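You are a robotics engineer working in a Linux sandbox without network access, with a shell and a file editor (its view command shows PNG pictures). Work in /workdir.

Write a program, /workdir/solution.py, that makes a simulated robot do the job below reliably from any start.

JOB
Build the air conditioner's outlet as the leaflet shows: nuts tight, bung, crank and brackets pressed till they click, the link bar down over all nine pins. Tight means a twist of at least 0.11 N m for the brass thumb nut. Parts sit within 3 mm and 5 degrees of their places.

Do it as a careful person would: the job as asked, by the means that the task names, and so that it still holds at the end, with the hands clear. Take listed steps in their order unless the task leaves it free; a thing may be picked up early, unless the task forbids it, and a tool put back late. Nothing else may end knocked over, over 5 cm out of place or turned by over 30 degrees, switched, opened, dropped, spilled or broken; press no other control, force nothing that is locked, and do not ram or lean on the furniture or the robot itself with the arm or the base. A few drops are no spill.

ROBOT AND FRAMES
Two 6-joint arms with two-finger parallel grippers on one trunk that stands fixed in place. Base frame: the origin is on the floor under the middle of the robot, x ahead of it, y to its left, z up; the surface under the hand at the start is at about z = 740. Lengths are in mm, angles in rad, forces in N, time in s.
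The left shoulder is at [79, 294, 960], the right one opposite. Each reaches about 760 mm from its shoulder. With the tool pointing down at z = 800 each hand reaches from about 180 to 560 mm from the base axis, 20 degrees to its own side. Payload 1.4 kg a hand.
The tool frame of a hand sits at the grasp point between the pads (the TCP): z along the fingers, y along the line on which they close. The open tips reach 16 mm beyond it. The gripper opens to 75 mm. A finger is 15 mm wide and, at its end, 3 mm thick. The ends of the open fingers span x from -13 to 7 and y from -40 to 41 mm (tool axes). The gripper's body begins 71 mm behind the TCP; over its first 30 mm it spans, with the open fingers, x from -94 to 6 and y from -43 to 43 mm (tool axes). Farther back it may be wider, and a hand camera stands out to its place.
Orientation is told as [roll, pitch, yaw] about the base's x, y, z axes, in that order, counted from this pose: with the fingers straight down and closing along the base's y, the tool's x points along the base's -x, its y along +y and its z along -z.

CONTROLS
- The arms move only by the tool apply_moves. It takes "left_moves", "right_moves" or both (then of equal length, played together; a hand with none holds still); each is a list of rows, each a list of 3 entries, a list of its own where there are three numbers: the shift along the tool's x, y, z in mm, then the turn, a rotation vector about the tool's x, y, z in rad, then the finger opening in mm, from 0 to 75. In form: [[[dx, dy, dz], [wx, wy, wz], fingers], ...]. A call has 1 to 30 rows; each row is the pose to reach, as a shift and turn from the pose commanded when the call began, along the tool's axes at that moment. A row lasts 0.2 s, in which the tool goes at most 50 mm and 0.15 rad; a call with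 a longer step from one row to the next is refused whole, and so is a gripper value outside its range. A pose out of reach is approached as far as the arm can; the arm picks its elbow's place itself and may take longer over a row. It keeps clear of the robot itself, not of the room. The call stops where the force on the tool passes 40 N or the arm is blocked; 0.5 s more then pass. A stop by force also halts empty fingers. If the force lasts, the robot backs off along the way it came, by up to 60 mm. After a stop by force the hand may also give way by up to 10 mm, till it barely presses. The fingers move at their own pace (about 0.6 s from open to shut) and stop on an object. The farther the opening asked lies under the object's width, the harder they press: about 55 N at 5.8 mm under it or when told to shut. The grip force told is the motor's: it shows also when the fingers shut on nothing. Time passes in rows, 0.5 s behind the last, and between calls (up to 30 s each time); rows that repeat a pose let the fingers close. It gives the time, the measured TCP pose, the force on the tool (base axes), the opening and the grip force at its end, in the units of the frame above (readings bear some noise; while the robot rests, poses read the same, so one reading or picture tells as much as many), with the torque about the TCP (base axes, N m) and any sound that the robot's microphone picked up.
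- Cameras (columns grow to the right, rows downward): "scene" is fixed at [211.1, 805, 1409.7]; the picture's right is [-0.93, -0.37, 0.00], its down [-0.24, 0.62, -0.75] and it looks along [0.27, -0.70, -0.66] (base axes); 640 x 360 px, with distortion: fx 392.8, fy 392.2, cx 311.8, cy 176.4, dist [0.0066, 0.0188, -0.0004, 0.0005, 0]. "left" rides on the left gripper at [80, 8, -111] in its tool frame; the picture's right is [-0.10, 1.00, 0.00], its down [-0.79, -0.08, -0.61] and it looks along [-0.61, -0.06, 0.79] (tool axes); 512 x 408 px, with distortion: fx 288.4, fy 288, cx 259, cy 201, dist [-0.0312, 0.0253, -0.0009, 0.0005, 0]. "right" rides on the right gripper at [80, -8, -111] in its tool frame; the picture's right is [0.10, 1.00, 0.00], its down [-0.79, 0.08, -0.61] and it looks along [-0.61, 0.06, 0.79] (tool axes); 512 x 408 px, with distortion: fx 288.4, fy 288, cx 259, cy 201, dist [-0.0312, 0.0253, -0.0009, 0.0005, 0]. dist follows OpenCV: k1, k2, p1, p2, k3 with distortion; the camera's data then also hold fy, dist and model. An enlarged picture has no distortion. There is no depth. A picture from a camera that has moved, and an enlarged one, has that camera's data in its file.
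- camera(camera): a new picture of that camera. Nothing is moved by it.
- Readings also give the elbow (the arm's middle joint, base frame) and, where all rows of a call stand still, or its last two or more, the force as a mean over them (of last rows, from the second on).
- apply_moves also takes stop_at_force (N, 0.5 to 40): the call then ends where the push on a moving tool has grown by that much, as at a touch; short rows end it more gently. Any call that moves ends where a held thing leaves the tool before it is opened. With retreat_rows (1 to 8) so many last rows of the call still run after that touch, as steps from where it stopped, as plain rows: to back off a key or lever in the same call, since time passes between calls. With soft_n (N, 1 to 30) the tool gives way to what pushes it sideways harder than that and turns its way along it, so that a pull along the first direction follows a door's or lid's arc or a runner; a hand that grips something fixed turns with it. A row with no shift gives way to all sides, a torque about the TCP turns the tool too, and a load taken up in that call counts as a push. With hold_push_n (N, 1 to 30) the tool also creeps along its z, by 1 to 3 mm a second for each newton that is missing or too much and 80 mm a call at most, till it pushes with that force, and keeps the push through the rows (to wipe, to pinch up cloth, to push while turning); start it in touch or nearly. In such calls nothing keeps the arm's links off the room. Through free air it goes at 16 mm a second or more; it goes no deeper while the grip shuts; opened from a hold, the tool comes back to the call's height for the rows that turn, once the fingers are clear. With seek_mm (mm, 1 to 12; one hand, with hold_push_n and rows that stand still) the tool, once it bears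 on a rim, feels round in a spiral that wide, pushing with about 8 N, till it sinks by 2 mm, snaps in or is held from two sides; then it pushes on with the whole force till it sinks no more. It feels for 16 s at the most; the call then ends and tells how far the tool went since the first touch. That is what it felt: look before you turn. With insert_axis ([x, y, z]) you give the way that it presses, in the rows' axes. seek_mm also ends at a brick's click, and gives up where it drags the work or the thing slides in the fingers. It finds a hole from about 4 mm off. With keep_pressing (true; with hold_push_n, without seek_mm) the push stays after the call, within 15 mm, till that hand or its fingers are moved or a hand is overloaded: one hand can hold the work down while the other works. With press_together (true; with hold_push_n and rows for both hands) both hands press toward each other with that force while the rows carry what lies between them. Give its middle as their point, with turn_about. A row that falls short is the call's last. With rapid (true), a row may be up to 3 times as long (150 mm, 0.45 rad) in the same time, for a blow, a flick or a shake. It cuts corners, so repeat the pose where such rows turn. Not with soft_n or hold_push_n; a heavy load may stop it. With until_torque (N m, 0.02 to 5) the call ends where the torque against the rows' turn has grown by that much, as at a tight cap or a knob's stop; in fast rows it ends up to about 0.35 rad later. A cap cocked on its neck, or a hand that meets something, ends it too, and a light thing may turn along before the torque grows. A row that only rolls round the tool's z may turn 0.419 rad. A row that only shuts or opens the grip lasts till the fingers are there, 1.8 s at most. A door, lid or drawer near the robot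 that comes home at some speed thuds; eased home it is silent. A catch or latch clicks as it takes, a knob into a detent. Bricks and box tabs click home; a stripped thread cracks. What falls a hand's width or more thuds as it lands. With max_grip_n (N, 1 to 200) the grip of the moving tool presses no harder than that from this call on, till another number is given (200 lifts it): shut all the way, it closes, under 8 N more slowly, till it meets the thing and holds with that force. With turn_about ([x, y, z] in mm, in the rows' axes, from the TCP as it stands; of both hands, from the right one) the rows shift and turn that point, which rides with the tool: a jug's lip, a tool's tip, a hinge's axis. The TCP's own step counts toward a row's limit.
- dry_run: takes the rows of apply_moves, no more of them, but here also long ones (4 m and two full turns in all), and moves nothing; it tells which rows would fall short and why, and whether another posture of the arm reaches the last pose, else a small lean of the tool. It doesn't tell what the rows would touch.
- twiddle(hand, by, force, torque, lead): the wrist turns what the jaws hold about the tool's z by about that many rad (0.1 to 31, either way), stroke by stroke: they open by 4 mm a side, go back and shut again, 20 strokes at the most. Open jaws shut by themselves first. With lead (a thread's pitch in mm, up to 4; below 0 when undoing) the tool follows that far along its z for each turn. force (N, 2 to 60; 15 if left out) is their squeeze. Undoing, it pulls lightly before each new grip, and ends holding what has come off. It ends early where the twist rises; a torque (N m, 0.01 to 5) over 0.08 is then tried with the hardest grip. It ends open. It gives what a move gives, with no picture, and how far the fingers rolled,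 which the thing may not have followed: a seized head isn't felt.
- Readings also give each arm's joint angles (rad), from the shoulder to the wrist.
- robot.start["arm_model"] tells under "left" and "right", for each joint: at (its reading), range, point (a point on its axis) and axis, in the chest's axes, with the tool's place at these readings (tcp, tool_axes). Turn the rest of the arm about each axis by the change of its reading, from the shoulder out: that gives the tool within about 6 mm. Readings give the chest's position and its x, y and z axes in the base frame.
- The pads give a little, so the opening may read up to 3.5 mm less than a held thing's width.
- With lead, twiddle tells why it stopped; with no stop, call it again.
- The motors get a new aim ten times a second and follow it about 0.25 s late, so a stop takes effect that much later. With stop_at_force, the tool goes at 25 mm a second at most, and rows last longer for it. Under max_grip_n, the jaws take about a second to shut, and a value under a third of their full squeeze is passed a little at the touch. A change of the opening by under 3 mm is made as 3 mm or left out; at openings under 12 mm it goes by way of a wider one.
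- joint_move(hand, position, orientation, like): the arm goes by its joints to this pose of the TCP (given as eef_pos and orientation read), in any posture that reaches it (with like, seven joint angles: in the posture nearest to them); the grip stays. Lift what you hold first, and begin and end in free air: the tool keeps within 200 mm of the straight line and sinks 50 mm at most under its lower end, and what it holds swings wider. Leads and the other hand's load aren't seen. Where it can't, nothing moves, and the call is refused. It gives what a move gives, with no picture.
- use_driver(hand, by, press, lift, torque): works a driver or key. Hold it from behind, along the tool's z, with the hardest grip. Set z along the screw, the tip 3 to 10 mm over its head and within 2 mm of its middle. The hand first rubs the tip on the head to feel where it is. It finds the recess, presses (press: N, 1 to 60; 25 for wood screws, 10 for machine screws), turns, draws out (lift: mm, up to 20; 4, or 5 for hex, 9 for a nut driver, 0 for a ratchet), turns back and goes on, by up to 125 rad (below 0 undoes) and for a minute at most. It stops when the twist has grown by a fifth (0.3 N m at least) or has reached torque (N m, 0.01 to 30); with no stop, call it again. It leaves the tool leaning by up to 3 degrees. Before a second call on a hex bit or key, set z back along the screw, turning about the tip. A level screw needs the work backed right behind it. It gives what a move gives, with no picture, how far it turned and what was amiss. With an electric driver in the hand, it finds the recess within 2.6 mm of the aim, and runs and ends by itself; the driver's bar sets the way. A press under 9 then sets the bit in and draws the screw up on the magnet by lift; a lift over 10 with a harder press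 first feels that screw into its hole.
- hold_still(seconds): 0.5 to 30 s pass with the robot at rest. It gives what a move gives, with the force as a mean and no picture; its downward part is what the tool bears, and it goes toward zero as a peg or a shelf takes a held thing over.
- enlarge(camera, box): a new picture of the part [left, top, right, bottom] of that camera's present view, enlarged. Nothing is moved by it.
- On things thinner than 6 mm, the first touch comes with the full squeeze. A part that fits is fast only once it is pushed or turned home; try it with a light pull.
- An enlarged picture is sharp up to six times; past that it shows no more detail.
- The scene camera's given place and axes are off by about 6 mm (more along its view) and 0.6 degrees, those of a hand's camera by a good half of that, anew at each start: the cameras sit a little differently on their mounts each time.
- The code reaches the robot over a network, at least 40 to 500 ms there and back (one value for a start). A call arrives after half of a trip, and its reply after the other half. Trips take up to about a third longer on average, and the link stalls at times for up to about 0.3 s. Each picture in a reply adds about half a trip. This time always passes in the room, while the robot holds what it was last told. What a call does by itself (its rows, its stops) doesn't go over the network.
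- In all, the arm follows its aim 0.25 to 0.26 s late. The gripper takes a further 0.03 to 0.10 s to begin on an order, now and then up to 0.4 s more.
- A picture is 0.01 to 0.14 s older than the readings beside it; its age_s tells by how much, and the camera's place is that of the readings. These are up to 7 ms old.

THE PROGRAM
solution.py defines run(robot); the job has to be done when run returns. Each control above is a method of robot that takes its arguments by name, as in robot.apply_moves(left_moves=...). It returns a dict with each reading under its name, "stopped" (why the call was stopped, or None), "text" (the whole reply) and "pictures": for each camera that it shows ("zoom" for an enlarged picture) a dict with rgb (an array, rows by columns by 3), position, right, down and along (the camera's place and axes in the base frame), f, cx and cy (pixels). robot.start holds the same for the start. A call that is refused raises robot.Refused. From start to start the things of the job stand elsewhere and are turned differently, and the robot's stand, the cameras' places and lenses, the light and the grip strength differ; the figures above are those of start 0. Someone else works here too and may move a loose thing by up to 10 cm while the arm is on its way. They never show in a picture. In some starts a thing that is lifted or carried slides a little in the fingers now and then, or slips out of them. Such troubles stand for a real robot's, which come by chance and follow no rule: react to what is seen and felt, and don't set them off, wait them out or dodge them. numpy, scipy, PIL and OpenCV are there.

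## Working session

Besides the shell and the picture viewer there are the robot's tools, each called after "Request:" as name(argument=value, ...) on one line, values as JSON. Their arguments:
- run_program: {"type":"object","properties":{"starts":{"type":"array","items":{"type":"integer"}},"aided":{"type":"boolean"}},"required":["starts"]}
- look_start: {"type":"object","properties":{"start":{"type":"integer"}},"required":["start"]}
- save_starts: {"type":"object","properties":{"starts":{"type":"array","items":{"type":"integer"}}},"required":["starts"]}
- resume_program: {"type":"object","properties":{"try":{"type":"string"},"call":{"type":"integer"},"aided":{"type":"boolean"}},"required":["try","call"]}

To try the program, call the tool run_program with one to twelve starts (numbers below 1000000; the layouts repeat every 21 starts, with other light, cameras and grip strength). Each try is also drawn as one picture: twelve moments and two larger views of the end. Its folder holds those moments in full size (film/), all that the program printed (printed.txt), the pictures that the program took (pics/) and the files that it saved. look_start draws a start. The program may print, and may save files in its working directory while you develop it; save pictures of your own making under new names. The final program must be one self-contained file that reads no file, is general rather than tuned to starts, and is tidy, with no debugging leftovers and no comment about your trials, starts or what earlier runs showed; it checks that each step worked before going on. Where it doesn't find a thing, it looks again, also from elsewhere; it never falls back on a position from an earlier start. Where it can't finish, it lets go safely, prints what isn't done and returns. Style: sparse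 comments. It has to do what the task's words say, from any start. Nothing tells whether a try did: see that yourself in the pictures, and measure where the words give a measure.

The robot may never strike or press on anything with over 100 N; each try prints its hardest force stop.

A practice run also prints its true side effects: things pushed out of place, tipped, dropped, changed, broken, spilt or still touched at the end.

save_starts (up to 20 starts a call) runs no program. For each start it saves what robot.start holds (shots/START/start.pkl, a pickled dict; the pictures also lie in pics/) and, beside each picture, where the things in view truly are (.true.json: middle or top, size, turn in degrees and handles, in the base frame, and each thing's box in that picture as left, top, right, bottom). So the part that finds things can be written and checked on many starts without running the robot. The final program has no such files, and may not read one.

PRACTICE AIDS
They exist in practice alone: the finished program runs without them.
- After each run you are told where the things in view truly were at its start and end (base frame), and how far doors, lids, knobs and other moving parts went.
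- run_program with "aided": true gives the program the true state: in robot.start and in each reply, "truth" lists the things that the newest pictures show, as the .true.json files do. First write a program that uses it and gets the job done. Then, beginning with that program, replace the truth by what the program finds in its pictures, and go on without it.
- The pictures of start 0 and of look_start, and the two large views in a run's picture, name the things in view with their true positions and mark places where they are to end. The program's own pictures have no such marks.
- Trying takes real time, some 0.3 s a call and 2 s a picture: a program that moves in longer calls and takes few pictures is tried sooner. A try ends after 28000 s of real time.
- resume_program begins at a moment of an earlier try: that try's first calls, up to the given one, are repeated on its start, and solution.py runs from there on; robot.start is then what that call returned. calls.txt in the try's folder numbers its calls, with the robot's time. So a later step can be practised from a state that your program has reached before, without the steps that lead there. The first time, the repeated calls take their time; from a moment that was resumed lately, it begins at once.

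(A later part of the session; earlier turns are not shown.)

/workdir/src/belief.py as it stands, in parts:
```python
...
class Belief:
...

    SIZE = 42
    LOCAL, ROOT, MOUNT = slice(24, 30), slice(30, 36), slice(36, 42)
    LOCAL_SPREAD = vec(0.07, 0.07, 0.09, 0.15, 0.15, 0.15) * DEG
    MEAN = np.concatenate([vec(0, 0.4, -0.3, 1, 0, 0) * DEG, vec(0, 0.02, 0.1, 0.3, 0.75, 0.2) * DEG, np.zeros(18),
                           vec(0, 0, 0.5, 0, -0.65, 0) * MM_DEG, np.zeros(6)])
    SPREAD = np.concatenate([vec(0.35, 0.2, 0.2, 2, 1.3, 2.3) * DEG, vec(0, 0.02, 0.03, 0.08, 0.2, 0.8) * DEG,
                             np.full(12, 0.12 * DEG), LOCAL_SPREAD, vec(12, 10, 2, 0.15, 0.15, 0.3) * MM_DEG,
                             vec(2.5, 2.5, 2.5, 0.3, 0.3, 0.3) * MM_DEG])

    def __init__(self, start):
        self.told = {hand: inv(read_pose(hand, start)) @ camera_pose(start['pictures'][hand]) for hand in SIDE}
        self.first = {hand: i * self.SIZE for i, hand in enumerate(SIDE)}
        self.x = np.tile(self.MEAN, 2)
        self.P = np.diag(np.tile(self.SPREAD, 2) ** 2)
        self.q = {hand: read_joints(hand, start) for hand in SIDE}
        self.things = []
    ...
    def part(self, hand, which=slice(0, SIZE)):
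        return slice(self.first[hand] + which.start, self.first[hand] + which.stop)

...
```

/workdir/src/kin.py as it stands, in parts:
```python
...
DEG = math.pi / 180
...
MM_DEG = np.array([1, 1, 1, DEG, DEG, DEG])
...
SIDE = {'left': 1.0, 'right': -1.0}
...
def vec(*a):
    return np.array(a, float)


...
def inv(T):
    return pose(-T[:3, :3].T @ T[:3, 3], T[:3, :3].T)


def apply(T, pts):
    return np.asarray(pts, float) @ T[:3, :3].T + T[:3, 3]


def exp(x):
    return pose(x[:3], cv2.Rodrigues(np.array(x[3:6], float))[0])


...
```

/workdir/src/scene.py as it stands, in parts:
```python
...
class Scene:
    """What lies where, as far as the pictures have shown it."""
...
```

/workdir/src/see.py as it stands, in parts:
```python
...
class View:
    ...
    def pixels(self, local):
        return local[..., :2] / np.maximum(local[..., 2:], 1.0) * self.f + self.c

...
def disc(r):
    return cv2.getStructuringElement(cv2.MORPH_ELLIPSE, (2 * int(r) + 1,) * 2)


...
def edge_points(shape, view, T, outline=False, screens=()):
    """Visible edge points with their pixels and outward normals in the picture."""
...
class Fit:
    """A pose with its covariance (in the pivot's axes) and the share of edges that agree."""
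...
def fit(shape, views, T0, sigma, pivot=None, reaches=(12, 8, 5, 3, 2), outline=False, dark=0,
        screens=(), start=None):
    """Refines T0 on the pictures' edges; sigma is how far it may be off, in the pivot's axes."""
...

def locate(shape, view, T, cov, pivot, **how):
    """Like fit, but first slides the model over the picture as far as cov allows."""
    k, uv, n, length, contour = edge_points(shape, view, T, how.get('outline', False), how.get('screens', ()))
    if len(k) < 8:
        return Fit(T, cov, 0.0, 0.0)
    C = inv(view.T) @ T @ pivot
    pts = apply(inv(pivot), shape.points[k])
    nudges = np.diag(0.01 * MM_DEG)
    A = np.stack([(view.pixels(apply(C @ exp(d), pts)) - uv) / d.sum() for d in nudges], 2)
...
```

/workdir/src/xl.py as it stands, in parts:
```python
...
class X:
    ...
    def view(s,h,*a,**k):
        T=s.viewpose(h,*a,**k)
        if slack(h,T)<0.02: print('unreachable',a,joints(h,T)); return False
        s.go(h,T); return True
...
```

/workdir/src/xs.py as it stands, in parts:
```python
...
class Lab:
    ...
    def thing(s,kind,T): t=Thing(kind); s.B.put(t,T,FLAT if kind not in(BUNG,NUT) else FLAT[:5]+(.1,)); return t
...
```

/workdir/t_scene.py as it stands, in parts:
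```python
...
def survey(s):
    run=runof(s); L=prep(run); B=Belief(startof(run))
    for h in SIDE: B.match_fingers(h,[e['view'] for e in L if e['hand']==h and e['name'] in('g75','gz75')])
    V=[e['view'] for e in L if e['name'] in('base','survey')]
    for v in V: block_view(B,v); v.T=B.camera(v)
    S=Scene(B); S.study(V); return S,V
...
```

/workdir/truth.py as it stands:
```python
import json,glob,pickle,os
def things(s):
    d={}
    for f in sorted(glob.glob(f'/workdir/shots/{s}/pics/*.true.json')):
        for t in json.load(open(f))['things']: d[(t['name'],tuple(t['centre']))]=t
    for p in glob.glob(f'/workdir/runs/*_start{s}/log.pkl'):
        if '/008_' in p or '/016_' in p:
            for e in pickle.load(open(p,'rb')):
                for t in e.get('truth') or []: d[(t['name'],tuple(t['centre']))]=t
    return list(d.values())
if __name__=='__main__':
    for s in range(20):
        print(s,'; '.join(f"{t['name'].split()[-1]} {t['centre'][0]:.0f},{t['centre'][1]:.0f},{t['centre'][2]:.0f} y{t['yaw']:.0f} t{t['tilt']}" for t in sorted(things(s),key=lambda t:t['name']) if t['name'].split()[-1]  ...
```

```bash
cd /workdir && cat src/x8.py src/x9.py src/x10.py src/x4.py; python truth.py | head -150
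```

```text
def run(robot):
    L=Lab(robot,(472,30,-88)); a=L.A['right']; L.calib(a)
    # motor
    m=L.thing(MOTOR,pose((234,-189,740))@rot_z(165*DEG)); seat=shift(158,13,3.9)
    L.pick(a,m,tool((0,0,19),180),28)
    L.hover(a,seat,19)
    for z in (14,10,6,2,0,-2):
        a.line(L.target(a,seat,z),2,2); say(z,L.off(a,seat),a.force,L.extra(a))
    L.both(a,seat,'down'); a.fingers(45,3); a.held=None; a.line(raised(a.pose(),50),10,2)
    L.check(a,MOTOR,seat); L.seated.append((MOTOR,seat))
    # nut
    n=L.thing(NUT,pose((471,-210,755))); seat=shift(184,13,23.3)@rot_z(88*DEG)
    L.pick(a,n,tool((0,0,20),0),20)
    L.hover(a,seat,18,True)
    for z in (15,13,11,9,7):
        a.line(L.target(a,seat,z,True),1,3); say(z,L.off(a,seat),a.force,L.extra(a))
        if a.force[2]>6: break
    L.both(a,seat,'down')
    for k in range(6):
        a.note(robot.twiddle(hand='right',by=6.3 if k==0 else 19,force=15,lead=0.8,torque=0.15)); a.sent=a.read; a.opening=a.width
        say('twiddle',a.reply['time'],a.pose()[:3,3],a.reply['stopped'],L.extra(a)); a.held=None
        t=L.check(a,NUT,seat@shift(z=6))
def press(L,a,seat,zs,round_=True,**how):
    for z in zs:
        ok=a.line(L.target(a,seat,z,round_),1.5,2,**how); say('p',z,L.off(a,seat),a.force,np.array(a.reply[a.hand+'_ft_torque']),L.extra(a))
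        if not ok or L.extra(a): break
def run(robot):
    L=Lab(robot,(472,30,-88)); a=L.A['right']; L.calib(a)
    m=L.thing(MOTOR,pose((234,-189,740))@rot_z(165*DEG)); seat=shift(158,13,4.0)
    L.pick(a,m,tool((0,0,19),180),28,(0,0,9))
    L.hover(a,seat,19)
    a.line(L.target(a,seat,-1),2,2); L.drop(a,45); a.line(raised(a.pose(),50),10,2)
    L.check(a,MOTOR,seat); L.seated.append((MOTOR,seat))
    n=L.thing(NUT,pose((471,-210,755))); seat=shift(184,13,23.3)@rot_z(88*DEG)
    L.pick(a,n,tool((0,0,19.5),60),20,(0,0,9))
    a.grasp=rot_z(0)@a.grasp
    L.hover(a,seat,18,True)
    press(L,a,seat,(14,11,8,6,4))
    L.drop(a,30)
    out=vec(*(n.T[:2,3]-root('right')[:2])); az=math.atan2(out[1],out[0])/DEG
    for k in range(22):
        c=n.T[:3,3]; A=tool(c+(0,0,19.5),az+60); 
        T=a.pose(); d=wrap(heading(A)-heading(T)); N=int(abs(d)/.14)+1
        a.play([a.aim(tool(c+(0,0,19.5),(heading(A)-d*(1-(i+1)/N))/DEG+180)) for i in range(N)]+a.stir(a.aim(A),5),30)
        L.B.loosen(L.base,(1.5,1.5,0,0,0,.5)); L.B.loosen(n,(1.5,1.5,.7,.2,.2,0)); v=a.look(); L.see(v,L.base)
        v=a.look(L.box(n,m=8),4); L.see(v,n,'nut' if k%3==0 else None,True)
        c=n.T[:3,3]; A=tool(c+(0,0,19.5),az+60); a.line(A,3,4)
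        e=a.pose()[:3,3]-A[:3,3]; a.fingers(0,1,max_grip_n=15); w=a.width,a.reply['right_grip_force']
        tq=[]
        for part in range(2):
            ok=a.play([a.aim(tool(c+(0,0,19.5-.03*(8*part+i)),az+60-7.5*(8*part+i+1))) for i in range(8)],until_torque=.2)
            tq+=[a.reply['right_ft_torque'][2],a.force,L.extra(a)]
            if not ok: break
        say(k,a.reply['time'],'nut',log(inv(L.base.T@seat)@n.T)[:3],'base',L.base.T[:2,3],'%.1f'%(heading(L.base.T)/DEG),'e',e,w,*tq,'%.0f'%(heading(a.pose())/DEG-az-180))
        a.fingers(30,1)
    a.line(raised(a.pose(),50),10,2,max_grip_n=200)
    b=L.thing(BUNG,pose((570,-57,740))); seat=shift(-20,42,6.2)@rot_z(88*DEG)
    L.go(a,tool((480,-100,900),20,20))
    L.pick(a,b,tool((0,0,12.5),28,30)@shift(z=-10),17,(0,0,12.5))
    seat=seat@rot_z(10*DEG)
    L.hover(a,seat,9,True)
    press(L,a,seat,(6,4,2,0,-2,-4,-6,-8,-10,-12,-14,-16,-18,-20))
    a.line(L.target(a,seat,0,True),2,2); L.both(a,seat,'in'); L.drop(a,30); a.line(raised(a.pose(),40),10,2); L.check(a,BUNG,seat)
def jac(h,q,p):
    F,P,A=joint_lines(h,q); return np.vstack([np.cross(A,p-P).T/1000,A.T])
def run(robot):
    L=Lab(robot,(472,30,-88)); a=L.A['right']; L.calib(a); a.fingers(0); D=[]
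    K=vec(200,200,200,30,20,20)
    def rec(name,rows):
        r=a.reply; w=np.r_[a.force,r['right_ft_torque']]; qc=joints('right',a.sent,True); q=joints('right',a.read,True)
        tau=-jac('right',q,a.read[:3,3]).T@w; D.append((name,rows,qc,q,w,tau,a.pose(),r['stopped'],r['time']))
        say(name,rows,'F',a.force,'dq',(qc-q)/DEG,'tau',tau,'tip',apply(a.pose(),(1,0,16)),(r['stopped'] or '')[:20])
        return tau
    for name,tip,ori in (('V',(380,-250,755),(0,0,0)),('P',(620,-250,740),(0,40,0)),('R',(400,-250,755),(0,0,40))):
        T=tool(tip,*ori)@shift(-1,0,-16); L.go(a,raised(T,70)); a.line(raised(T,8),10,6); rec(name,-1); a.line(raised(T,-1),2,2); tau=rec(name,-1)
        for i,F in enumerate([5,8,11,14,17,20,23,26,28,30,30,30,30,30,20,10,10,20,25,25,25,10,5]):
            q0=joints('right',a.read); J=jac('right',q0,apply(a.read,(1,0,16))); qa=joints('right',a.sent)
            q1=qa+.7*(-J[:3].T@vec(0,0,F)-tau)/K; n=1 if i<17 else 2
            a.play([forward('right',qa+(q1-qa)*(k+1)/n) for k in range(n)]); tau=rec(name,n)
        a.line(raised(T,70),10,0)
    pickle.dump(D,open('d.pkl','wb'))
def run(robot):
    x=X(robot)
    S=[(310,240,990,-40,0,0),(400,170,990,-80,-10,10),(480,40,1000,-50,20,20),(450,250,1000,-60,10,10),(420,440,1010,-80,-20,10),(370,320,980,120,0,-10),(460,390,990,110,-10,-10)]
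    park=lambda h: tool([250,420*SIDE[h],980],30*SIDE[h])
    for h in sorted(SIDE,key=lambda h:abs(x.cmd[h][1,3])): x.go(h,park(h))
    for h,s in SIDE.items():
        x.go(h,tool([400,150*s,980],-10*s,10),75); x.pic(h,name='base')
        x.go(h,tool([440,100*s,900],-10*s,10),75)
        for op in (75,45,20,0):
            x.play(h,[x.cmd[h]]*5,op); x.pic(h,name='g%d'%op)
            if op==75:
                for sg in (-1,1): x.pic(h,name='gz%d'%op,pt=apply(read_pose(h,x.last),(0,38*sg,4)),k=4)
            else: x.pic(h,name='gz%d'%op,pt=apply(read_pose(h,x.last),(0,0,4)),k=3)
        for p in S:
            x.go(h,tool([p[0],p[1]*s,p[2]],p[3]*s,p[4],p[5]*s),75,hold=3); x.pic(h,name='survey')
        x.go(h,park(h))
    x.save()
0 base 519,47,759 y-87 t0; nut 250,75,747 y-150 t0; nut 623,-145,747 y91 t0; crank 419,-333,746 y102 t90; bung 480,-325,749 y137 t0; bracket 627,-97,746 y-72 t90; bracket 607,-339,746 y165 t90; motor 297,-333,755 y-46 t0
1 base 476,100,759 y-90 t0; nut 481,-186,762 y169 t0; nut 311,-156,762 y-171 t0; bung 399,-277,749 y-98 t0; bracket 302,-291,746 y61 t90; motor 591,-148,755 y-120 t0
2 base 692,9,759 y-88 t0; nut 711,-373,747 y-154 t0; nut 427,-233,747 y8 t0; crank 457,-400,746 y28 t90; bung 370,-388,749 y72 t0; bracket 753,-269,746 y0 t90; bracket 529,-390,746 y-82 t90; motor 371,-322,755 y-103 t0
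3 base 575,-40,759 y-94 t0; nut 329,-150,747 y-83 t0; nut 507,-401,749 y1 t90; crank 312,-246,746 y-94 t90; bung 356,-435,749 y20 t0; bracket 782,-372,746 y-141 t90; bracket 483,-442,746 y-148 t90; motor 704,-170,755 y-70 t0
4 base 547,-62,759 y91 t0; nut 352,-464,747 y1 t0; nut 361,-316,762 y147 t0; bung 271,-333,749 y113 t0; bracket 492,-350,762 y-7 t3; motor 650,-356,755 y-175 t0
5 base 501,59,759 y-96 t0; nut 588,-261,747 y-126 t0; nut 434,-314,747 y134 t0; bung 205,-94,749 y86 t0; bracket 379,-170,746 y110 t90; bracket 552,-335,746 y-138 t90; motor 296,-328,755 y31 t0
6 base 503,-26,759 y-90 t0; nut 391,-251,747 y-124 t0; nut 385,-410,747 y50 t0; crank 272,-318,753 y156 t90; bung 304,-211,749 y-128 t0; bracket 642,-274,746 y94 t90; bracket 503,-419,746 y143 t90; motor 627,-125,755 y55 t0
7 base 568,-46,759 y-87 t0; nut 435,-279,749 y178 t90; nut 685,-258,747 y-151 t0; bung 445,-424,749 y169 t0; bracket 322,-360,746 y53 t90; bracket 373,-429,746 y-148 t90; motor 309,-191,755 y97 t0
8 base 472,30,759 y-88 t0; nut 587,-8,747 y-6 t0; nut 471,-210,762 y-104 t0; bung 570,-57,749 y-141 t0; bracket 240,-349,746 y114 t90; motor 234,-189,755 y165 t0
9 base 509,117,759 y-90 t0; nut 620,-40,747 y145 t0; nut 532,-310,747 y175 t0; bung 251,-218,749 y37 t0; bracket 475,-123,746 y177 t90; bracket 300,-300,746 y-24 t90; motor 674,-161,755 y-125 t0
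10 base 469,-39,759 y-90 t0; nut 242,-399,762 y65 t0; nut 368,-368,762 y89 t0; bung 322,-438,749 y-94 t0; bracket 611,-365,746 y-177 t90; motor 421,-342,759 y-85 t0
11 base 470,51,759 y-92 t0; nut 394,-350,747 y-176 t0; nut 208,-100,747 y-100 t0; bung 213,-231,749 y1 t0; bracket 608,-306,746 y99 t90; motor 219,-309,755 y-162 t0
12 base 539,119,759 y-89 t0; nut 542,-150,762 y3 t0; nut 350,-304,747 y-1 t0; bung 592,-278,749 y50 t0; bracket 248,-280,746 y-1 t90; bracket 225,-122,746 y3 t90; motor 686,-253,755 y-77 t0
13 base 504,-15,759 y-90 t0; nut 541,-386,747 y122 t0; nut 273,-307,747 y-42 t0; crank 459,-368,746 y117 t90; bung 636,-237,749 y-63 t0; bracket 257,-165,746 y132 t90; bracket 318,-407,746 y-119 t90; motor 716,-298,755 y61 t0
14 base 526,100,759 y-90 t0; nut 584,-279,747 y157 t0; nut 472,-283,747 y138 t0; crank 349,-151,754 y21 t90; bung 389,-281,749 y122 t0; bracket 626,71,746 y40 t90; bracket 331,-299,746 y-76 t90; motor 554,-187,759 y-91 t0
15 base 576,100,759 y-90 t0; nut 418,-296,747 y-29 t0; nut 710,-224,747 y157 t0; crank 304,32,746 y-100 t90; bung 506,-292,749 y153 t0; bracket 349,-118,746 y36 t90; bracket 711,-157,746 y-70 t90; motor 341,-299,755 y81 t0
16 base 516,69,759 y-90 t0; nut 653,-284,747 y-17 t0; nut 484,-215,762 y-157 t0; crank 256,-315,746 y-94 t90; bung 444,-169,749 y-124 t0; bracket 718,-298,746 y138 t90; bracket 622,-46,746 y-122 t90; motor 365,-329,755 y-71 t0
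17 base 576,100,759 y-90 t0; nut 424,-236,762 y-87 t0; nut 671,-118,747 y21 t0; crank 573,-306,746 y-38 t90; bung 694,-271,749 y-155 t0; bracket 327,-152,746 y-21 t90; bracket 473,-119,746 y30 t90; motor 489,-269,755 y-154 t0
18 base 476,100,759 y-90 t0; nut 314,-286,747 y133 t0; nut 386,-67,747 y125 t0; bung 214,78,749 y73 t0; bracket 488,-278,746 y178 t90; motor 373,-288,755 y178 t0
19 base 521,31,759 y-87 t0; nut 265,-325,747 y-165 t0; nut 569,-325,747 y112 t0; bung 497,-248,752 y-90 t90; bracket 648,-13,746 y82 t90; bracket 633,-286,746 y-31 t90; motor 398,-364,755 y-118 t0
```

View /workdir/start0/pics/000_scene.png

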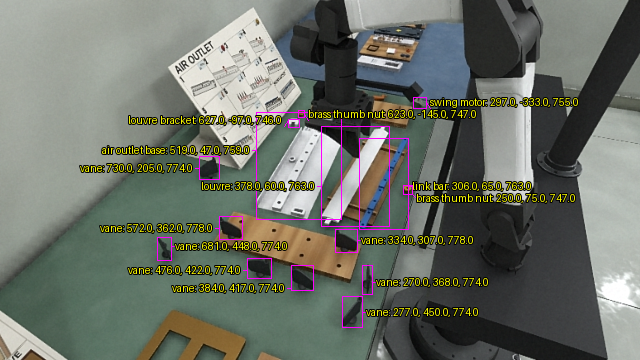

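```bash
cd /workdir && ls v | head -80; ls runs; OMP_NUM_THREADS=1 python t_scene.py
```

```text
a.png
b.png
c.png
scene0.jpg
scene0.pkl
scene2.jpg
scene2.pkl
scene4.jpg
scene4.pkl
scene8.jpg
scene8.pkl
002_start1
003_start3
004_start0
005_start0
006_start0
006_start1
006_start3
006_start8
007_start0
008_start0
008_start1
008_start2
008_start3
008_start4
008_start5
008_start6
008_start7
008_start8
008_start9
009_start0
010_start0
011_start0
011_start1
012_start8
013_start8
014_start29
014_start8
015_start29
016_start10
016_start11
016_start12
016_start13
016_start14
016_start15
016_start16
016_start17
016_start18
016_start19
0 16s off [2. 3.] bg1.44 nt1.30 ck1.38 bt1.34 mr1.39 ve1.16 be0.94 lt0.92 rk0.61 vk0.81 pk0.96 lr0.89 le0.95 | nut@[250.0, 75.0, 747.0] e[0. 1. 3.] tilt 90 dy 0 w1.30; nut@[623.0, -145.0, 747.0] e[-2.  1.  3.] tilt 90 dy 0 w1.31
1 18s off [ 2. -3.] bg1.34 nt1.37 ck1.35 bt1.30 mr1.31 ve1.25 be0.94 lt0.94 rk0.57 vk0.84 pk0.90 lr0.87 le0.94 | motor@[591.0, -148.0, 755.0] e[0. 0. 0.] tilt 0 dy 180 w1.31; nut@[481.0, -186.0, 762.0] e[-0. -1.  3.] tilt 90 dy 0 w1.37
2 21s off [0. 0.] bg1.46 nt1.28 ck1.37 bt1.25 mr1.45 ve1.17 be0.90 lt0.88 rk0.71 vk0.86 pk0.85 lr0.65 le0.91 | vane@[588.0, 457.0, 774.0] e[ 11. -67.  -0.] tilt 0 dy 51 w1.23; link bar@[446.0, 32.0, 763.0] e[-14.  -4.   0.] tilt 0 dy -0 w0.65; nut@[711.0, -373.0, 747.0] e[-4.  3.  3.] tilt 90 dy 0 w1.28; nut@[427.0, -233.0, 747.0] e[ 1. -1.  3.] tilt 90 dy 0 w1.37
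3 17s off [ 1. -0.] bg1.42 nt1.23 ck1.31 bt1.29 mr1.00 ve1.27 be0.94 lt0.87 rk0.80 vk0.86 pk0.95 lr0.86 le0.93 | motor@[704.0, -170.0, 755.0] e[ 2. -3.  0.] tilt 0 dy 173 w1.00; nut@[329.0, -150.0, 747.0] e[0. 0. 3.] tilt 90 dy 0 w1.42
4 19s off [-1.  1.] bg1.45 nt1.39 ck1.32 bt1.32 mr1.32 ve1.04 be0.84 lt0.88 rk0.88 vk0.82 pk0.85 lr0.93 le0.94 | 
5 19s off [1. 0.] bg1.48 nt1.30 ck1.26 bt1.36 mr1.15 ve0.95 be0.94 lt0.93 rk0.82 vk0.79 pk0.96 lr0.90 le0.89 | vane@[201.0, 201.0, 774.0] e[50. 52. -0.] tilt 1 dy -103 w1.19; vane@[251.0, 260.0, 774.0] e[ 0. -7. -0.] tilt 1 dy -24 w1.19; motor@[296.0, -328.0, 755.0] e[-1. -3.  0.] tilt 0 dy -174 w1.15; nut@[588.0, -261.0, 747.0] e[2. 6. 3.] tilt 90 dy 0 w1.31; nut@[434.0, -314.0, 747.0] e[-1.  5.  3.] tilt 90 dy 0 w1.30
6 17s off [ 1. -1.] bg1.32 nt1.40 ck1.24 bt1.37 mr1.29 ve1.25 be0.86 lt0.91 rk0.53 vk0.95 pk0.93 lr0.83 le0.93 | motor@[627.0, -125.0, 755.0] e[1. 1. 0.] tilt 0 dy 180 w1.29; nut@[385.0, -410.0, 747.0] e[ 1. -2.  3.] tilt 90 dy 0 w1.40
7 21s off [-0. -0.] bg1.52 nt1.27 ck1.36 bt1.25 mr1.46 ve1.25 be0.93 lt0.93 rk0.76 vk0.79 pk0.93 lr0.86 le0.93 | nut@[685.0, -258.0, 747.0] e[-1.  0.  3.] tilt 90 dy 0 w1.27
8 16s off [1. 1.] bg1.48 nt1.28 ck1.36 bt1.29 mr1.39 ve1.12 be0.95 lt0.91 rk0.63 vk0.87 pk0.94 lr0.79 le0.93 | vane@[217.0, 97.0, 774.0] e[ -1. 110.  -0.] tilt 0 dy -23 w1.21; vane@[215.0, 218.0, 774.0] e[  1. -11.  -0.] tilt 0 dy 0 w1.21; bung@[570.0, -57.0, 749.0] e[ 1. 10. -0.] tilt 0 dy 0 w1.48; nut@[587.0, -8.0, 747.0] e[ 1. 10.  3.] tilt 90 dy 0 w1.28; nut@[471.0, -210.0, 762.0] e[  9.   2. -12.] tilt 90 dy 0 w1.49; bracket@[240.0, -349.0, 746.0] e[ 2. -4.  9.] tilt 91 dy 0 w1.29
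9 17s off [0. 3.] bg1.43 nt1.28 ck1.33 bt1.25 mr1.06 ve1.18 be0.95 lt0.92 rk0.88 vk0.77 pk0.87 lr0.85 le0.93 | motor@[674.0, -161.0, 755.0] e[1. 0. 0.] tilt 0 dy -175 w1.06; nut@[620.0, -40.0, 747.0] e[-2.  1.  3.] tilt 90 dy 0 w1.28; nut@[532.0, -310.0, 747.0] e[-2.  1.  3.] tilt 90 dy 0 w1.35
10 18s off [ 3. -1.] bg1.45 nt1.34 ck1.16 bt1.42 mr1.47 ve1.02 be0.95 lt0.63 rk0.61 vk0.89 pk0.77 lr0.84 le0.92 | vane@[357.0, 218.0, 778.0] e[ -7.  19. -21.] tilt 83 dy 90 w1.22; motor@[421.0, -342.0, 759.0] e[-1. -1.  1.] tilt 0 dy -179 w1.47; nut@[242.0, -399.0, 762.0] e[-11.  -6. -12.] tilt 90 dy 0 w1.39; nut@[368.0, -368.0, 762.0] e[2. 1. 3.] tilt 90 dy 0 w1.34
11 16s off [-1. -1.] bg1.45 nt1.32 ck1.33 bt1.27 mr0.92 ve1.20 be0.94 lt0.94 rk0.77 vk0.77 pk0.96 lr0.84 le0.92 | motor@[219.0, -309.0, 755.0] e[  95. 1029.    1.] tilt 0 dy -136 w0.92; nut@[208.0, -100.0, 747.0] e[ 1. -3.  3.] tilt 90 dy 0 w1.32
12 18s off [-1. -4.] bg1.41 nt1.32 ck1.32 bt1.31 mr1.11 ve1.29 be0.94 lt0.93 rk0.56 vk0.89 pk0.90 lr0.90 le0.93 | motor@[686.0, -253.0, 755.0] e[ 5. -3.  0.] tilt 0 dy 178 w1.11; nut@[542.0, -150.0, 762.0] e[  9.   4. -12.] tilt 90 dy 0 w1.32; nut@[350.0, -304.0, 747.0] e[-2. -2.  0.] tilt 180 dy 0 w1.32
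13 17s off [-1.  8.] bg1.44 nt1.27 ck1.35 bt1.27 mr1.11 ve1.24 be0.95 lt0.92 rk0.90 vk0.92 pk0.94 lr0.88 le0.95 | motor@[716.0, -298.0, 755.0] e[ 2. -1.  0.] tilt 0 dy 180 w1.11; nut@[541.0, -386.0, 747.0] e[-1.  2.  3.] tilt 90 dy 0 w1.27; nut@[273.0, -307.0, 747.0] e[-0. -1.  3.] tilt 90 dy 0 w1.36
14 19s off [-1. -3.] bg1.32 nt1.28 ck1.24 bt1.31 mr0.92 ve1.25 be0.94 lt0.94 rk0.60 vk0.82 pk0.84 lr0.86 le0.95 | motor@[554.0, -187.0, 759.0] e[299.  69.  -3.] tilt 0 dy 35 w0.92; bung@[389.0, -281.0, 749.0] e[ -1. -10.   0.] tilt 0 dy 0 w1.32; nut@[584.0, -279.0, 747.0] e[ -1. -14.   3.] tilt 90 dy 0 w1.28; nut@[472.0, -283.0, 747.0] e[ -0. -13.   3.] tilt 90 dy 0 w1.30; bracket@[331.0, -299.0, 746.0] e[224. 117.  15.] tilt 180 dy 0 w1.31; crank@[349.0, -151.0, 754.0] e[ -0. -14.  -1.] tilt 89 dy 0 w1.24
15 18s off [-0. -3.] bg1.43 nt1.15 ck1.13 bt1.24 mr1.44 ve1.26 be0.94 lt0.92 rk0.50 vk0.89 pk0.86 lr0.90 le0.90 | motor@[341.0, -299.0, 755.0] e[ -1. -15.   1.] tilt 0 dy -0 w1.44; bung@[506.0, -292.0, 749.0] e[ -2. -15.  -0.] tilt 0 dy 0 w1.43; nut@[418.0, -296.0, 747.0] e[ -1. -14.  -0.] tilt 0 dy 0 w1.49; nut@[710.0, -224.0, 747.0] e[ -3. -19.   3.] tilt 90 dy 0 w1.15; bracket@[349.0, -118.0, 746.0] e[ -1. -13.  -0.] tilt 90 dy 0 w1.24; bracket@[711.0, -157.0, 746.0] e[  0. -18.  -0.] tilt 90 dy 0 w1.41
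16 18s off [0. 1.] bg1.38 nt1.26 ck1.34 bt1.31 mr1.38 ve1.11 be0.95 lt0.93 rk0.88 vk0.80 pk0.96 lr0.86 le0.95 | motor@[365.0, -329.0, 755.0] e[-1. -0.  1.] tilt 0 dy 179 w1.38; nut@[653.0, -284.0, 747.0] e[-1. -1.  3.] tilt 90 dy 0 w1.26; bracket@[718.0, -298.0, 746.0] e[-253. -375.   -0.] tilt 90 dy 0 w1.31; bracket@[622.0, -46.0, 746.0] e[-157. -627.   -0.] tilt 90 dy 0 w1.31; nut@[484.0, -215.0, 762.0] e[ 0. -1.  3.] tilt 90 dy 0 w1.33
17 16s off [  4. -13.] bg1.45 nt1.26 ck1.35 bt1.28 mr1.38 ve1.16 be0.81 lt0.94 rk0.54 vk0.92 pk0.88 lr0.93 le0.93 | vane@[509.0, 515.0, 774.0] e[-8. -7. -0.] tilt 0 dy 3 w1.16; vane@[409.0, 519.0, 774.0] e[-6. -4. -0.] tilt 0 dy 2 w1.34; vane@[668.0, 508.0, 774.0] e[-7. -0. -0.] tilt 1 dy 3 w1.38; vane@[739.0, 417.0, 774.0] e[-6.  3. -0.] tilt 0 dy 2 w1.42; bung@[694.0, -271.0, 749.0] e[13.  1. -0.] tilt 90 dy 0 w1.45; nut@[424.0, -236.0, 762.0] e[ 13.  -6. -12.] tilt 90 dy 0 w1.48; nut@[671.0, -118.0, 747.0] e[3. 1. 3.] tilt 90 dy 0 w1.26; bracket@[327.0, -152.0, 746.0] e[ 5. -5. -0.] tilt 90 dy 0 w1.28; crank@[573.0, -306.0, 746.0] e[ 9.  0. -0.] tilt 90 dy 0 w1.35
18 17s off [ 0. -0.] bg1.43 nt1.27 ck1.36 bt1.25 mr1.45 ve1.09 be0.95 lt0.92 rk0.69 vk0.78 pk0.89 lr0.86 le0.93 | nut@[314.0, -286.0, 747.0] e[-1. -0.  3.] tilt 90 dy 0 w1.30; nut@[386.0, -67.0, 747.0] e[-1. -1.  3.] tilt 90 dy 0 w1.27
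19 16s off [-1. -2.] bg1.36 nt1.30 ck1.36 bt1.31 mr1.42 ve1.20 be0.95 lt0.92 rk0.89 vk0.80 pk0.95 lr0.87 le0.95 | vane@[394.0, 342.0, 778.0] e[-2.  3. 10.] tilt 1 dy 3 w1.20; bung@[497.0, -248.0, 752.0] e[ 2. -2.  1.] tilt 0 dy 0 w1.36; nut@[265.0, -325.0, 747.0] e[ 3. -1.  3.] tilt 90 dy 0 w1.30; nut@[569.0, -325.0, 747.0] e[-0. -1.  3.] tilt 90 dy 0 w1.37
```

```bash
cd /workdir && cat > /tmp/t1.py <<'E'
import sys; sys.path.insert(0,'/workdir')
from t_scene import *
old=Scene.see
def see(self,view,thing,least=.55):
    f=old(self,view,thing,least)
    if thing.kind is BASE: print(' ',view.hand,view.read[:3,3].round(),'%.2f/%d'%(f.score,f.amount),f.update[2]/MM_DEG if hasattr(f,'update') else '')
    return f
Scene.see=see; Scene.find_small=lambda *a:None
for s in map(int,sys.argv[1:]):
    print(s); S,V=survey(s)
    for h in SIDE: x=S.belief.x[S.belief.part(h)]; print(h,x[:6]/DEG,x[30:36]/MM_DEG,x[36:]/MM_DEG)
E
OMP_NUM_THREADS=1 python /tmp/t1.py 15 17 8
```

```text
15
  left [399. 150. 979.] 0.99/199 [-12.15   1.83 -12.1   -0.19   2.79   0.01]
  left [399. 168. 990.] 1.00/138 [-1.9  -1.52 -2.33 -0.15  0.57 -0.04]
  right [ 477.  -40. 1000.] 0.65/184 [-23.03  -0.52 -18.    -1.67   3.23   3.34]
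  left [ 448.  249. 1001.] 0.99/199 [-1.36 -2.96 -0.09 -0.06  0.4  -0.05]
  left [399. 150. 979.] 0.99/199 [ 0.36 -0.09 -0.05 -0.03 -0.    0.01]
  left [ 479.   40. 1001.] 0.99/116 [-1.31 -1.77 -0.53 -0.18  0.02 -0.08]
  right [ 400. -150.  980.] 0.65/165 [-0.9   1.57  0.24  0.07  0.14 -0.02]
  right [ 397. -170.  990.] 0.59/49 [-0.7   1.68  0.12  0.08  0.03  0.04]
  left [310. 240. 990.] 0.99/107 [-0.   -0.5  -0.48 -0.05  0.01  0.02]
  right [ 449. -250.  999.] 0.60/80 [-1.3  -0.14 -1.39 -0.15  0.21 -0.06]
left [-0.14  0.41 -0.32 -2.13 -1.48 -1.01] [-6.27  2.24  1.8  -0.09 -0.74 -0.11] [-5.88 -1.12  4.26  0.02  0.12 -0.42]
right [ 0.11  0.32 -0.35 -2.12  1.76  3.58] [-8.94 -8.11  2.02 -0.13 -0.79  0.08] [ 5.77  2.39 -6.85  0.34 -0.05 -0.1 ]
17
  left [400. 150. 980.] 0.98/170 [ 14.29 -12.73  16.29  -2.28  -3.63  -1.36]
  left [399. 169. 991.] 0.98/163 [-3.52 -0.88 -3.56 -0.31  0.99 -0.  ]
  right [ 479.  -40. 1000.] 0.98/170 [ 5.36  6.97  6.57  2.3  -0.46 -0.35]
  left [449. 250. 999.] 0.96/204 [ 1.91 -0.29  0.21 -0.1  -0.34 -0.24]
  left [400. 150. 980.] 0.99/170 [ 0.99  0.1   0.34  0.22  0.12 -0.  ]
  left [479.  40. 998.] 0.72/156 [-0.12 -1.06  0.75 -0.19 -0.14  0.  ]
  right [ 400. -150.  979.] 0.98/156 [-0.73  0.99  1.48  0.32 -0.28 -0.03]
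  right [ 399. -170.  988.] 1.00/46 [-2.02  0.41 -0.93  0.08  0.22 -0.02]
  left [310. 241. 990.] 0.65/64 [ 0.33 -0.2   0.65  0.05 -0.05 -0.03]
  right [ 449. -250.  999.] 0.97/102 [ 1.2  -0.14  1.39  0.08 -0.21 -0.01]
  right [ 310. -240.  990.] 0.91/50 [ 0.19 -0.05  0.52  0.01 -0.05  0.  ]
left [ 0.35  0.47 -0.24  4.83 -1.28 -2.32] [14.35  3.05 -2.6  -0.22 -0.71  0.26] [ 3.63  3.29 -2.75 -0.12  0.23 -0.05]
right [ 0.62  0.3  -0.3   2.51  1.5  -0.58] [14.28  8.1  -1.59  0.22 -0.66  0.45] [ 0.4   1.03  7.54  0.35  0.14 -0.18]
8
  left [402. 149. 980.] 0.99/252 [ 4.78 -9.48  6.51 -2.2  -1.47 -0.  ]
  left [402. 149. 980.] 0.98/252 [ 0.09 -0.1  -0.11 -0.04 -0.1  -0.04]
  right [479. -39. 999.] 0.74/170 [ 3.24  0.75  1.85  1.53 -0.2  -4.77]
  right [ 400. -150.  980.] 0.83/224 [ 1.56  2.17  1.48  0.1  -0.1   0.17]
  left [398. 169. 989.] 1.00/160 [-1.11  0.91  0.01  0.11  0.28  0.04]
  left [ 480.   40. 1001.] 0.98/157 [ 0.49 -0.66  0.16 -0.07 -0.06 -0.04]
  left [450. 251. 999.] 0.99/153 [-0.13  0.22  0.18  0.02 -0.03 -0.05]
  right [ 398. -169.  990.] 0.71/116 [ 0.58  1.47 -0.03  0.08 -0.25  0.15]
  right [ 449. -249.  999.] 0.98/116 [ 0.55  2.93  0.45  0.13  0.23 -0.  ]
  left [308. 240. 989.] 0.95/90 [-0.65  0.06 -0.45  0.    0.07  0.02]
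  right [ 310. -240.  989.] 0.96/82 [-1.05  0.48 -1.45 -0.05  0.12 -0.01]
left [-0.1   0.37 -0.23  2.43 -1.32  1.43] [11.06 -4.31  0.   -0.06 -0.65 -0.08] [ 2.45 -0.04 -5.47 -0.36 -0.29 -0.12]
right [ 0.11  0.46 -0.16 -0.   -0.1  -3.56] [ 2.54  0.51  3.86  0.14 -0.43  0.08] [ 1.48  1.13 -4.5  -0.01 -0.23 -0.3 ]
```

```bash
cd /workdir && python - <<'E'
s=open('src/see.py').read()
i=s.index('def locate(')
s=s[:i]+'''def slides(view, uv, n, weight, spread, blur):
    """The shifts in the picture at which these edges find most of their like."""
    far = int(min(3.5 * math.sqrt(np.linalg.eigvalsh(spread)[1]), 200))
    grain = np.pad(cv2.GaussianBlur(view.grain(), (0, 0), blur), ((far, far), (far, far), (0, 0)))
    corner = np.round(uv).astype(int)
    angle = np.column_stack([n[:, 0] ** 2 - n[:, 1] ** 2, 2 * n[:, 0] * n[:, 1]])
    lo = corner.min(0)
    stencil = np.zeros(tuple(np.ptp(corner, axis=0)[::-1] + 1) + (2,), np.float32)
    np.add.at(stencil, tuple((corner - lo).T[::-1]), angle * (weight / weight.sum())[:, None])
    window = grain[lo[1]:lo[1] + len(stencil) + 2 * far, lo[0]:lo[0] + stencil.shape[1] + 2 * far]
    worth = cv2.matchTemplate(np.ascontiguousarray(window, np.float32), stencil, cv2.TM_CCORR)
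    d = np.stack(np.meshgrid(*[np.arange(-far, far + 1.0)] * 2), -1)
    worth *= np.exp(-np.einsum('abi,ij,abj->ab', d, np.linalg.inv(spread), d) / 40).astype(np.float32)
    peaks = np.argwhere((worth == cv2.dilate(worth, disc(4))) & (worth >= 0.6 * worth.max()))
    return [d[p] for p in sorted(map(tuple, peaks), key=lambda p: -worth[p])[:4]]


def locate(shape, view, T, cov, pivot, **how):
    """Like fit, but searches as far as cov allows."""
    best = Fit(T, cov, 0.0, 0.0)
    draws = np.random.default_rng(0).standard_normal((4, 6)) @ np.linalg.cholesky(cov).T
    for draw in [np.zeros(6)] + [s * d for d in draws for s in (1, -1)]:
        guess = T @ pivot @ exp(draw) @ inv(pivot)
        k, uv, n, length, contour = edge_points(shape, view, guess, how.get('outline', False), how.get('screens', ()))
        if len(k) < 8:
            break
        C = inv(view.T) @ guess @ pivot
        pts = apply(inv(pivot), shape.points[k])
        A = np.stack([(view.pixels(apply(C @ exp(d), pts)) - uv) / d.sum() for d in np.diag(0.01 * MM_DEG)], 2)
        mean = A.mean(0)
        spread = mean @ cov @ mean.T + np.eye(2)
        rest = math.sqrt(np.einsum('pik,kl,pil->p', A - mean, cov, A - mean).mean())
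        reach = min(max(2.0 * rest + 2.5, 4.0), 22.0)
        reaches = [reach] + [r for r in (15, 10, 7, 4.5) if r < 0.8 * reach] + [3, 2]
        shifts = []
        if spread.trace() > 4:
            shifts = slides(view, uv, n, length * np.where(contour | shape.rim[k], 1, 0.4), spread, min(1 + 0.6 * rest, 6))
        for d in shifts or [np.zeros(2)]:
            start = guess @ pivot @ exp(cov @ mean.T @ np.linalg.solve(spread, d)) @ inv(pivot)
            found = fit(shape, [view], T, cov, pivot, reaches, start=start, **how)
            best = max(best, found, key=lambda f: f.score * f.amount ** 0.3)
        if best.score > 0.88 or rest < 3:
            break
    return best
'''
open('src/see.py','w').write(s)
s=open('src/belief.py').read()
s=s.replace("vec(2.5, 2.5, 2.5, 0.3, 0.3, 0.3)","vec(3.5, 2.5, 4, 0.3, 0.3, 0.3)")
open('src/belief.py','w').write(s)
E
OMP_NUM_THREADS=1 python /tmp/t1.py 15 17 8 14
```

```text
15
  left [399. 150. 979.] 0.99/199 [ -6.99   5.46 -12.14  -0.15   2.79   1.75]
  left [399. 168. 990.] 1.00/138 [-2.7  -2.03 -3.07 -0.18  0.79  0.01]
  right [ 477.  -40. 1000.] 0.97/181 [-20.37 -15.03 -18.85  -2.37   3.1    3.36]
  left [399. 150. 979.] 0.99/199 [ 0.28 -0.05  0.11 -0.09 -0.01 -0.01]
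  left [ 448.  249. 1001.] 0.99/199 [-1.36 -2.65 -0.05 -0.08  0.32 -0.06]
  left [ 479.   40. 1001.] 0.99/116 [-1.11 -1.55 -0.4  -0.15  0.03 -0.07]
  right [ 400. -150.  980.] 0.96/170 [ 1.08  0.65  0.52  0.11 -0.01 -0.17]
  right [ 397. -170.  990.] 0.93/55 [-0.44 -1.08 -0.67 -0.06  0.15 -0.07]
  left [310. 240. 990.] 0.99/107 [ 0.05 -0.54 -0.39 -0.06  0.    0.02]
  right [ 449. -250.  999.] 0.92/86 [-0.87  1.26  0.74  0.06  0.21 -0.04]
  right [ 309. -240.  989.] 0.88/46 [-0.33  0.39 -0.68 -0.    0.03  0.  ]
left [-0.06  0.4  -0.32 -2.11 -1.45 -1.  ] [-7.06 -4.75  1.3  -0.08 -0.77 -0.04] [-5.89 -1.13  4.29  0.01  0.13 -0.42]
right [ 0.16  0.34 -0.3  -2.87  1.74  3.33] [-9.86 -1.15  1.71  0.1  -0.63  0.12] [ 5.78  2.38 -6.89  0.34 -0.11 -0.08]
17
  left [400. 150. 980.] 0.98/170 [ 15.85 -21.92  16.15  -2.48  -3.74   0.33]
  left [399. 169. 991.] 0.98/163 [-4.23 -1.33 -3.9  -0.26  1.15  0.04]
  right [ 479.  -40. 1000.] 0.98/170 [ 5.56  4.18  6.55  2.27 -0.44 -0.43]
  left [449. 250. 999.] 0.96/204 [ 1.98 -0.4   0.   -0.08 -0.31 -0.23]
  left [400. 150. 980.] 0.99/170 [ 1.02  0.14  0.2   0.23  0.12 -0.02]
  left [479.  40. 998.] 0.73/156 [ 0.55 -0.79  1.19 -0.17 -0.17  0.02]
  right [ 400. -150.  979.] 0.98/156 [-0.21  0.38  1.24  0.26 -0.3  -0.03]
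  right [ 399. -170.  988.] 1.00/46 [-1.93  0.3  -0.94  0.07  0.22 -0.02]
  left [310. 241. 990.] 0.64/64 [ 0.42 -0.22  0.77  0.04 -0.06 -0.03]
  right [ 449. -250.  999.] 0.97/102 [ 1.13 -0.02  1.44  0.09 -0.2  -0.01]
  right [ 310. -240.  990.] 0.91/51 [ 0.15 -0.05  0.42  0.01 -0.04  0.  ]
left [ 0.24  0.48 -0.24  4.87 -1.32 -2.36] [14.8   4.34 -2.63 -0.21 -0.73  0.18] [ 3.63  3.29 -2.77 -0.12  0.23 -0.04]
right [ 0.51  0.3  -0.31  2.52  1.5  -0.57] [12.51  9.6  -1.64  0.23 -0.66  0.38] [ 0.38  1.03  7.58  0.35  0.14 -0.18]
8
  left [402. 149. 980.] 0.99/252 [ 4.79 -9.48  6.53 -2.2  -1.47 -0.  ]
  left [402. 149. 980.] 0.98/252 [ 0.1  -0.1  -0.11 -0.04 -0.1  -0.04]
  right [479. -39. 999.] 1.00/173 [ 3.73 13.58  2.06  1.96 -0.91 -4.7 ]
  right [ 400. -150.  980.] 0.98/218 [ 1.15 -3.88 -1.8  -0.35 -0.03  0.  ]
  left [398. 169. 989.] 1.00/160 [-0.35  1.45  0.27  0.17  0.14  0.02]
  left [ 480.   40. 1001.] 0.98/157 [-0.35 -1.58 -0.03 -0.19 -0.05 -0.09]
  left [450. 251. 999.] 0.99/153 [-0.29 -0.04  0.23  0.01  0.02 -0.05]
  right [ 398. -169.  990.] 0.94/111 [-0.68  1.14  0.08  0.14  0.06 -0.02]
  right [ 449. -249.  999.] 0.98/116 [-0.29 -0.16 -0.16 -0.01  0.03 -0.01]
  left [308. 240. 989.] 0.95/90 [-0.65  0.05 -0.45 -0.    0.07  0.02]
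  right [ 310. -240.  989.] 0.96/82 [ 0.25  0.43  0.33  0.03 -0.05  0.  ]
left [-0.01  0.35 -0.22  2.38 -1.31  1.43] [ 8.54 -5.63 -0.02 -0.11 -0.62 -0.01] [ 2.46 -0.04 -5.49 -0.37 -0.3  -0.13]
right [-0.16  0.28 -0.24  1.85 -0.97 -4.25] [ 7.75 -0.25 -2.52 -0.06 -0.89 -0.12] [ 1.53  1.2  -4.57  0.19 -0.08 -0.15]
14
  left [400. 149. 980.] 0.98/237 [-6.75  2.34 -6.79 -0.21  1.74  0.95]
  right [ 480.  -40. 1000.] 0.99/180 [-18.96 -18.74 -13.29  -2.02   2.82   0.14]
  left [400. 169. 989.] 1.00/142 [ 2.69  0.35  0.73 -0.08 -0.46 -0.16]
  left [400. 149. 980.] 0.98/237 [-0.12  0.19  0.13  0.02 -0.05 -0.01]
  left [ 450.  251. 1000.] 0.99/185 [-0.12 -0.75  0.2  -0.12  0.08 -0.01]
  right [ 400. -150.  980.] 0.97/181 [ 0.01  0.72  0.17  0.13  0.03 -0.11]
  left [ 479.   40. 1000.] 0.98/116 [ 0.02 -0.18  0.04  0.02  0.03 -0.03]
  left [312. 240. 990.] 0.98/146 [-0.34 -0.08 -0.43 -0.01  0.    0.01]
  right [ 400. -171.  990.] 0.98/75 [ 0.69 -0.22  0.12 -0.03 -0.04 -0.  ]
  left [ 419.  439. 1009.] 0.98/41 [-0.53 -0.54  0.07 -0.02  0.05 -0.04]
  right [ 450. -251. 1000.] 0.95/91 [ 0.49 -1.4  -0.67 -0.05 -0.17 -0.04]
  right [ 311. -240.  989.] 0.93/65 [-0.31  0.55 -0.65  0.    0.05  0.  ]
left [-0.01  0.38 -0.41 -1.01 -0.52  2.94] [-3.43 -3.66  1.05  0.01 -0.69 -0.  ] [1.58 0.18 0.31 0.41 0.24 0.38]
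right [ 0.15  0.25 -0.23 -1.89  1.2   2.67] [-6.32 -0.54  0.63  0.03 -0.85  0.11] [ 3.32 -1.85 -0.49 -0.06 -0.22  0.05]
```

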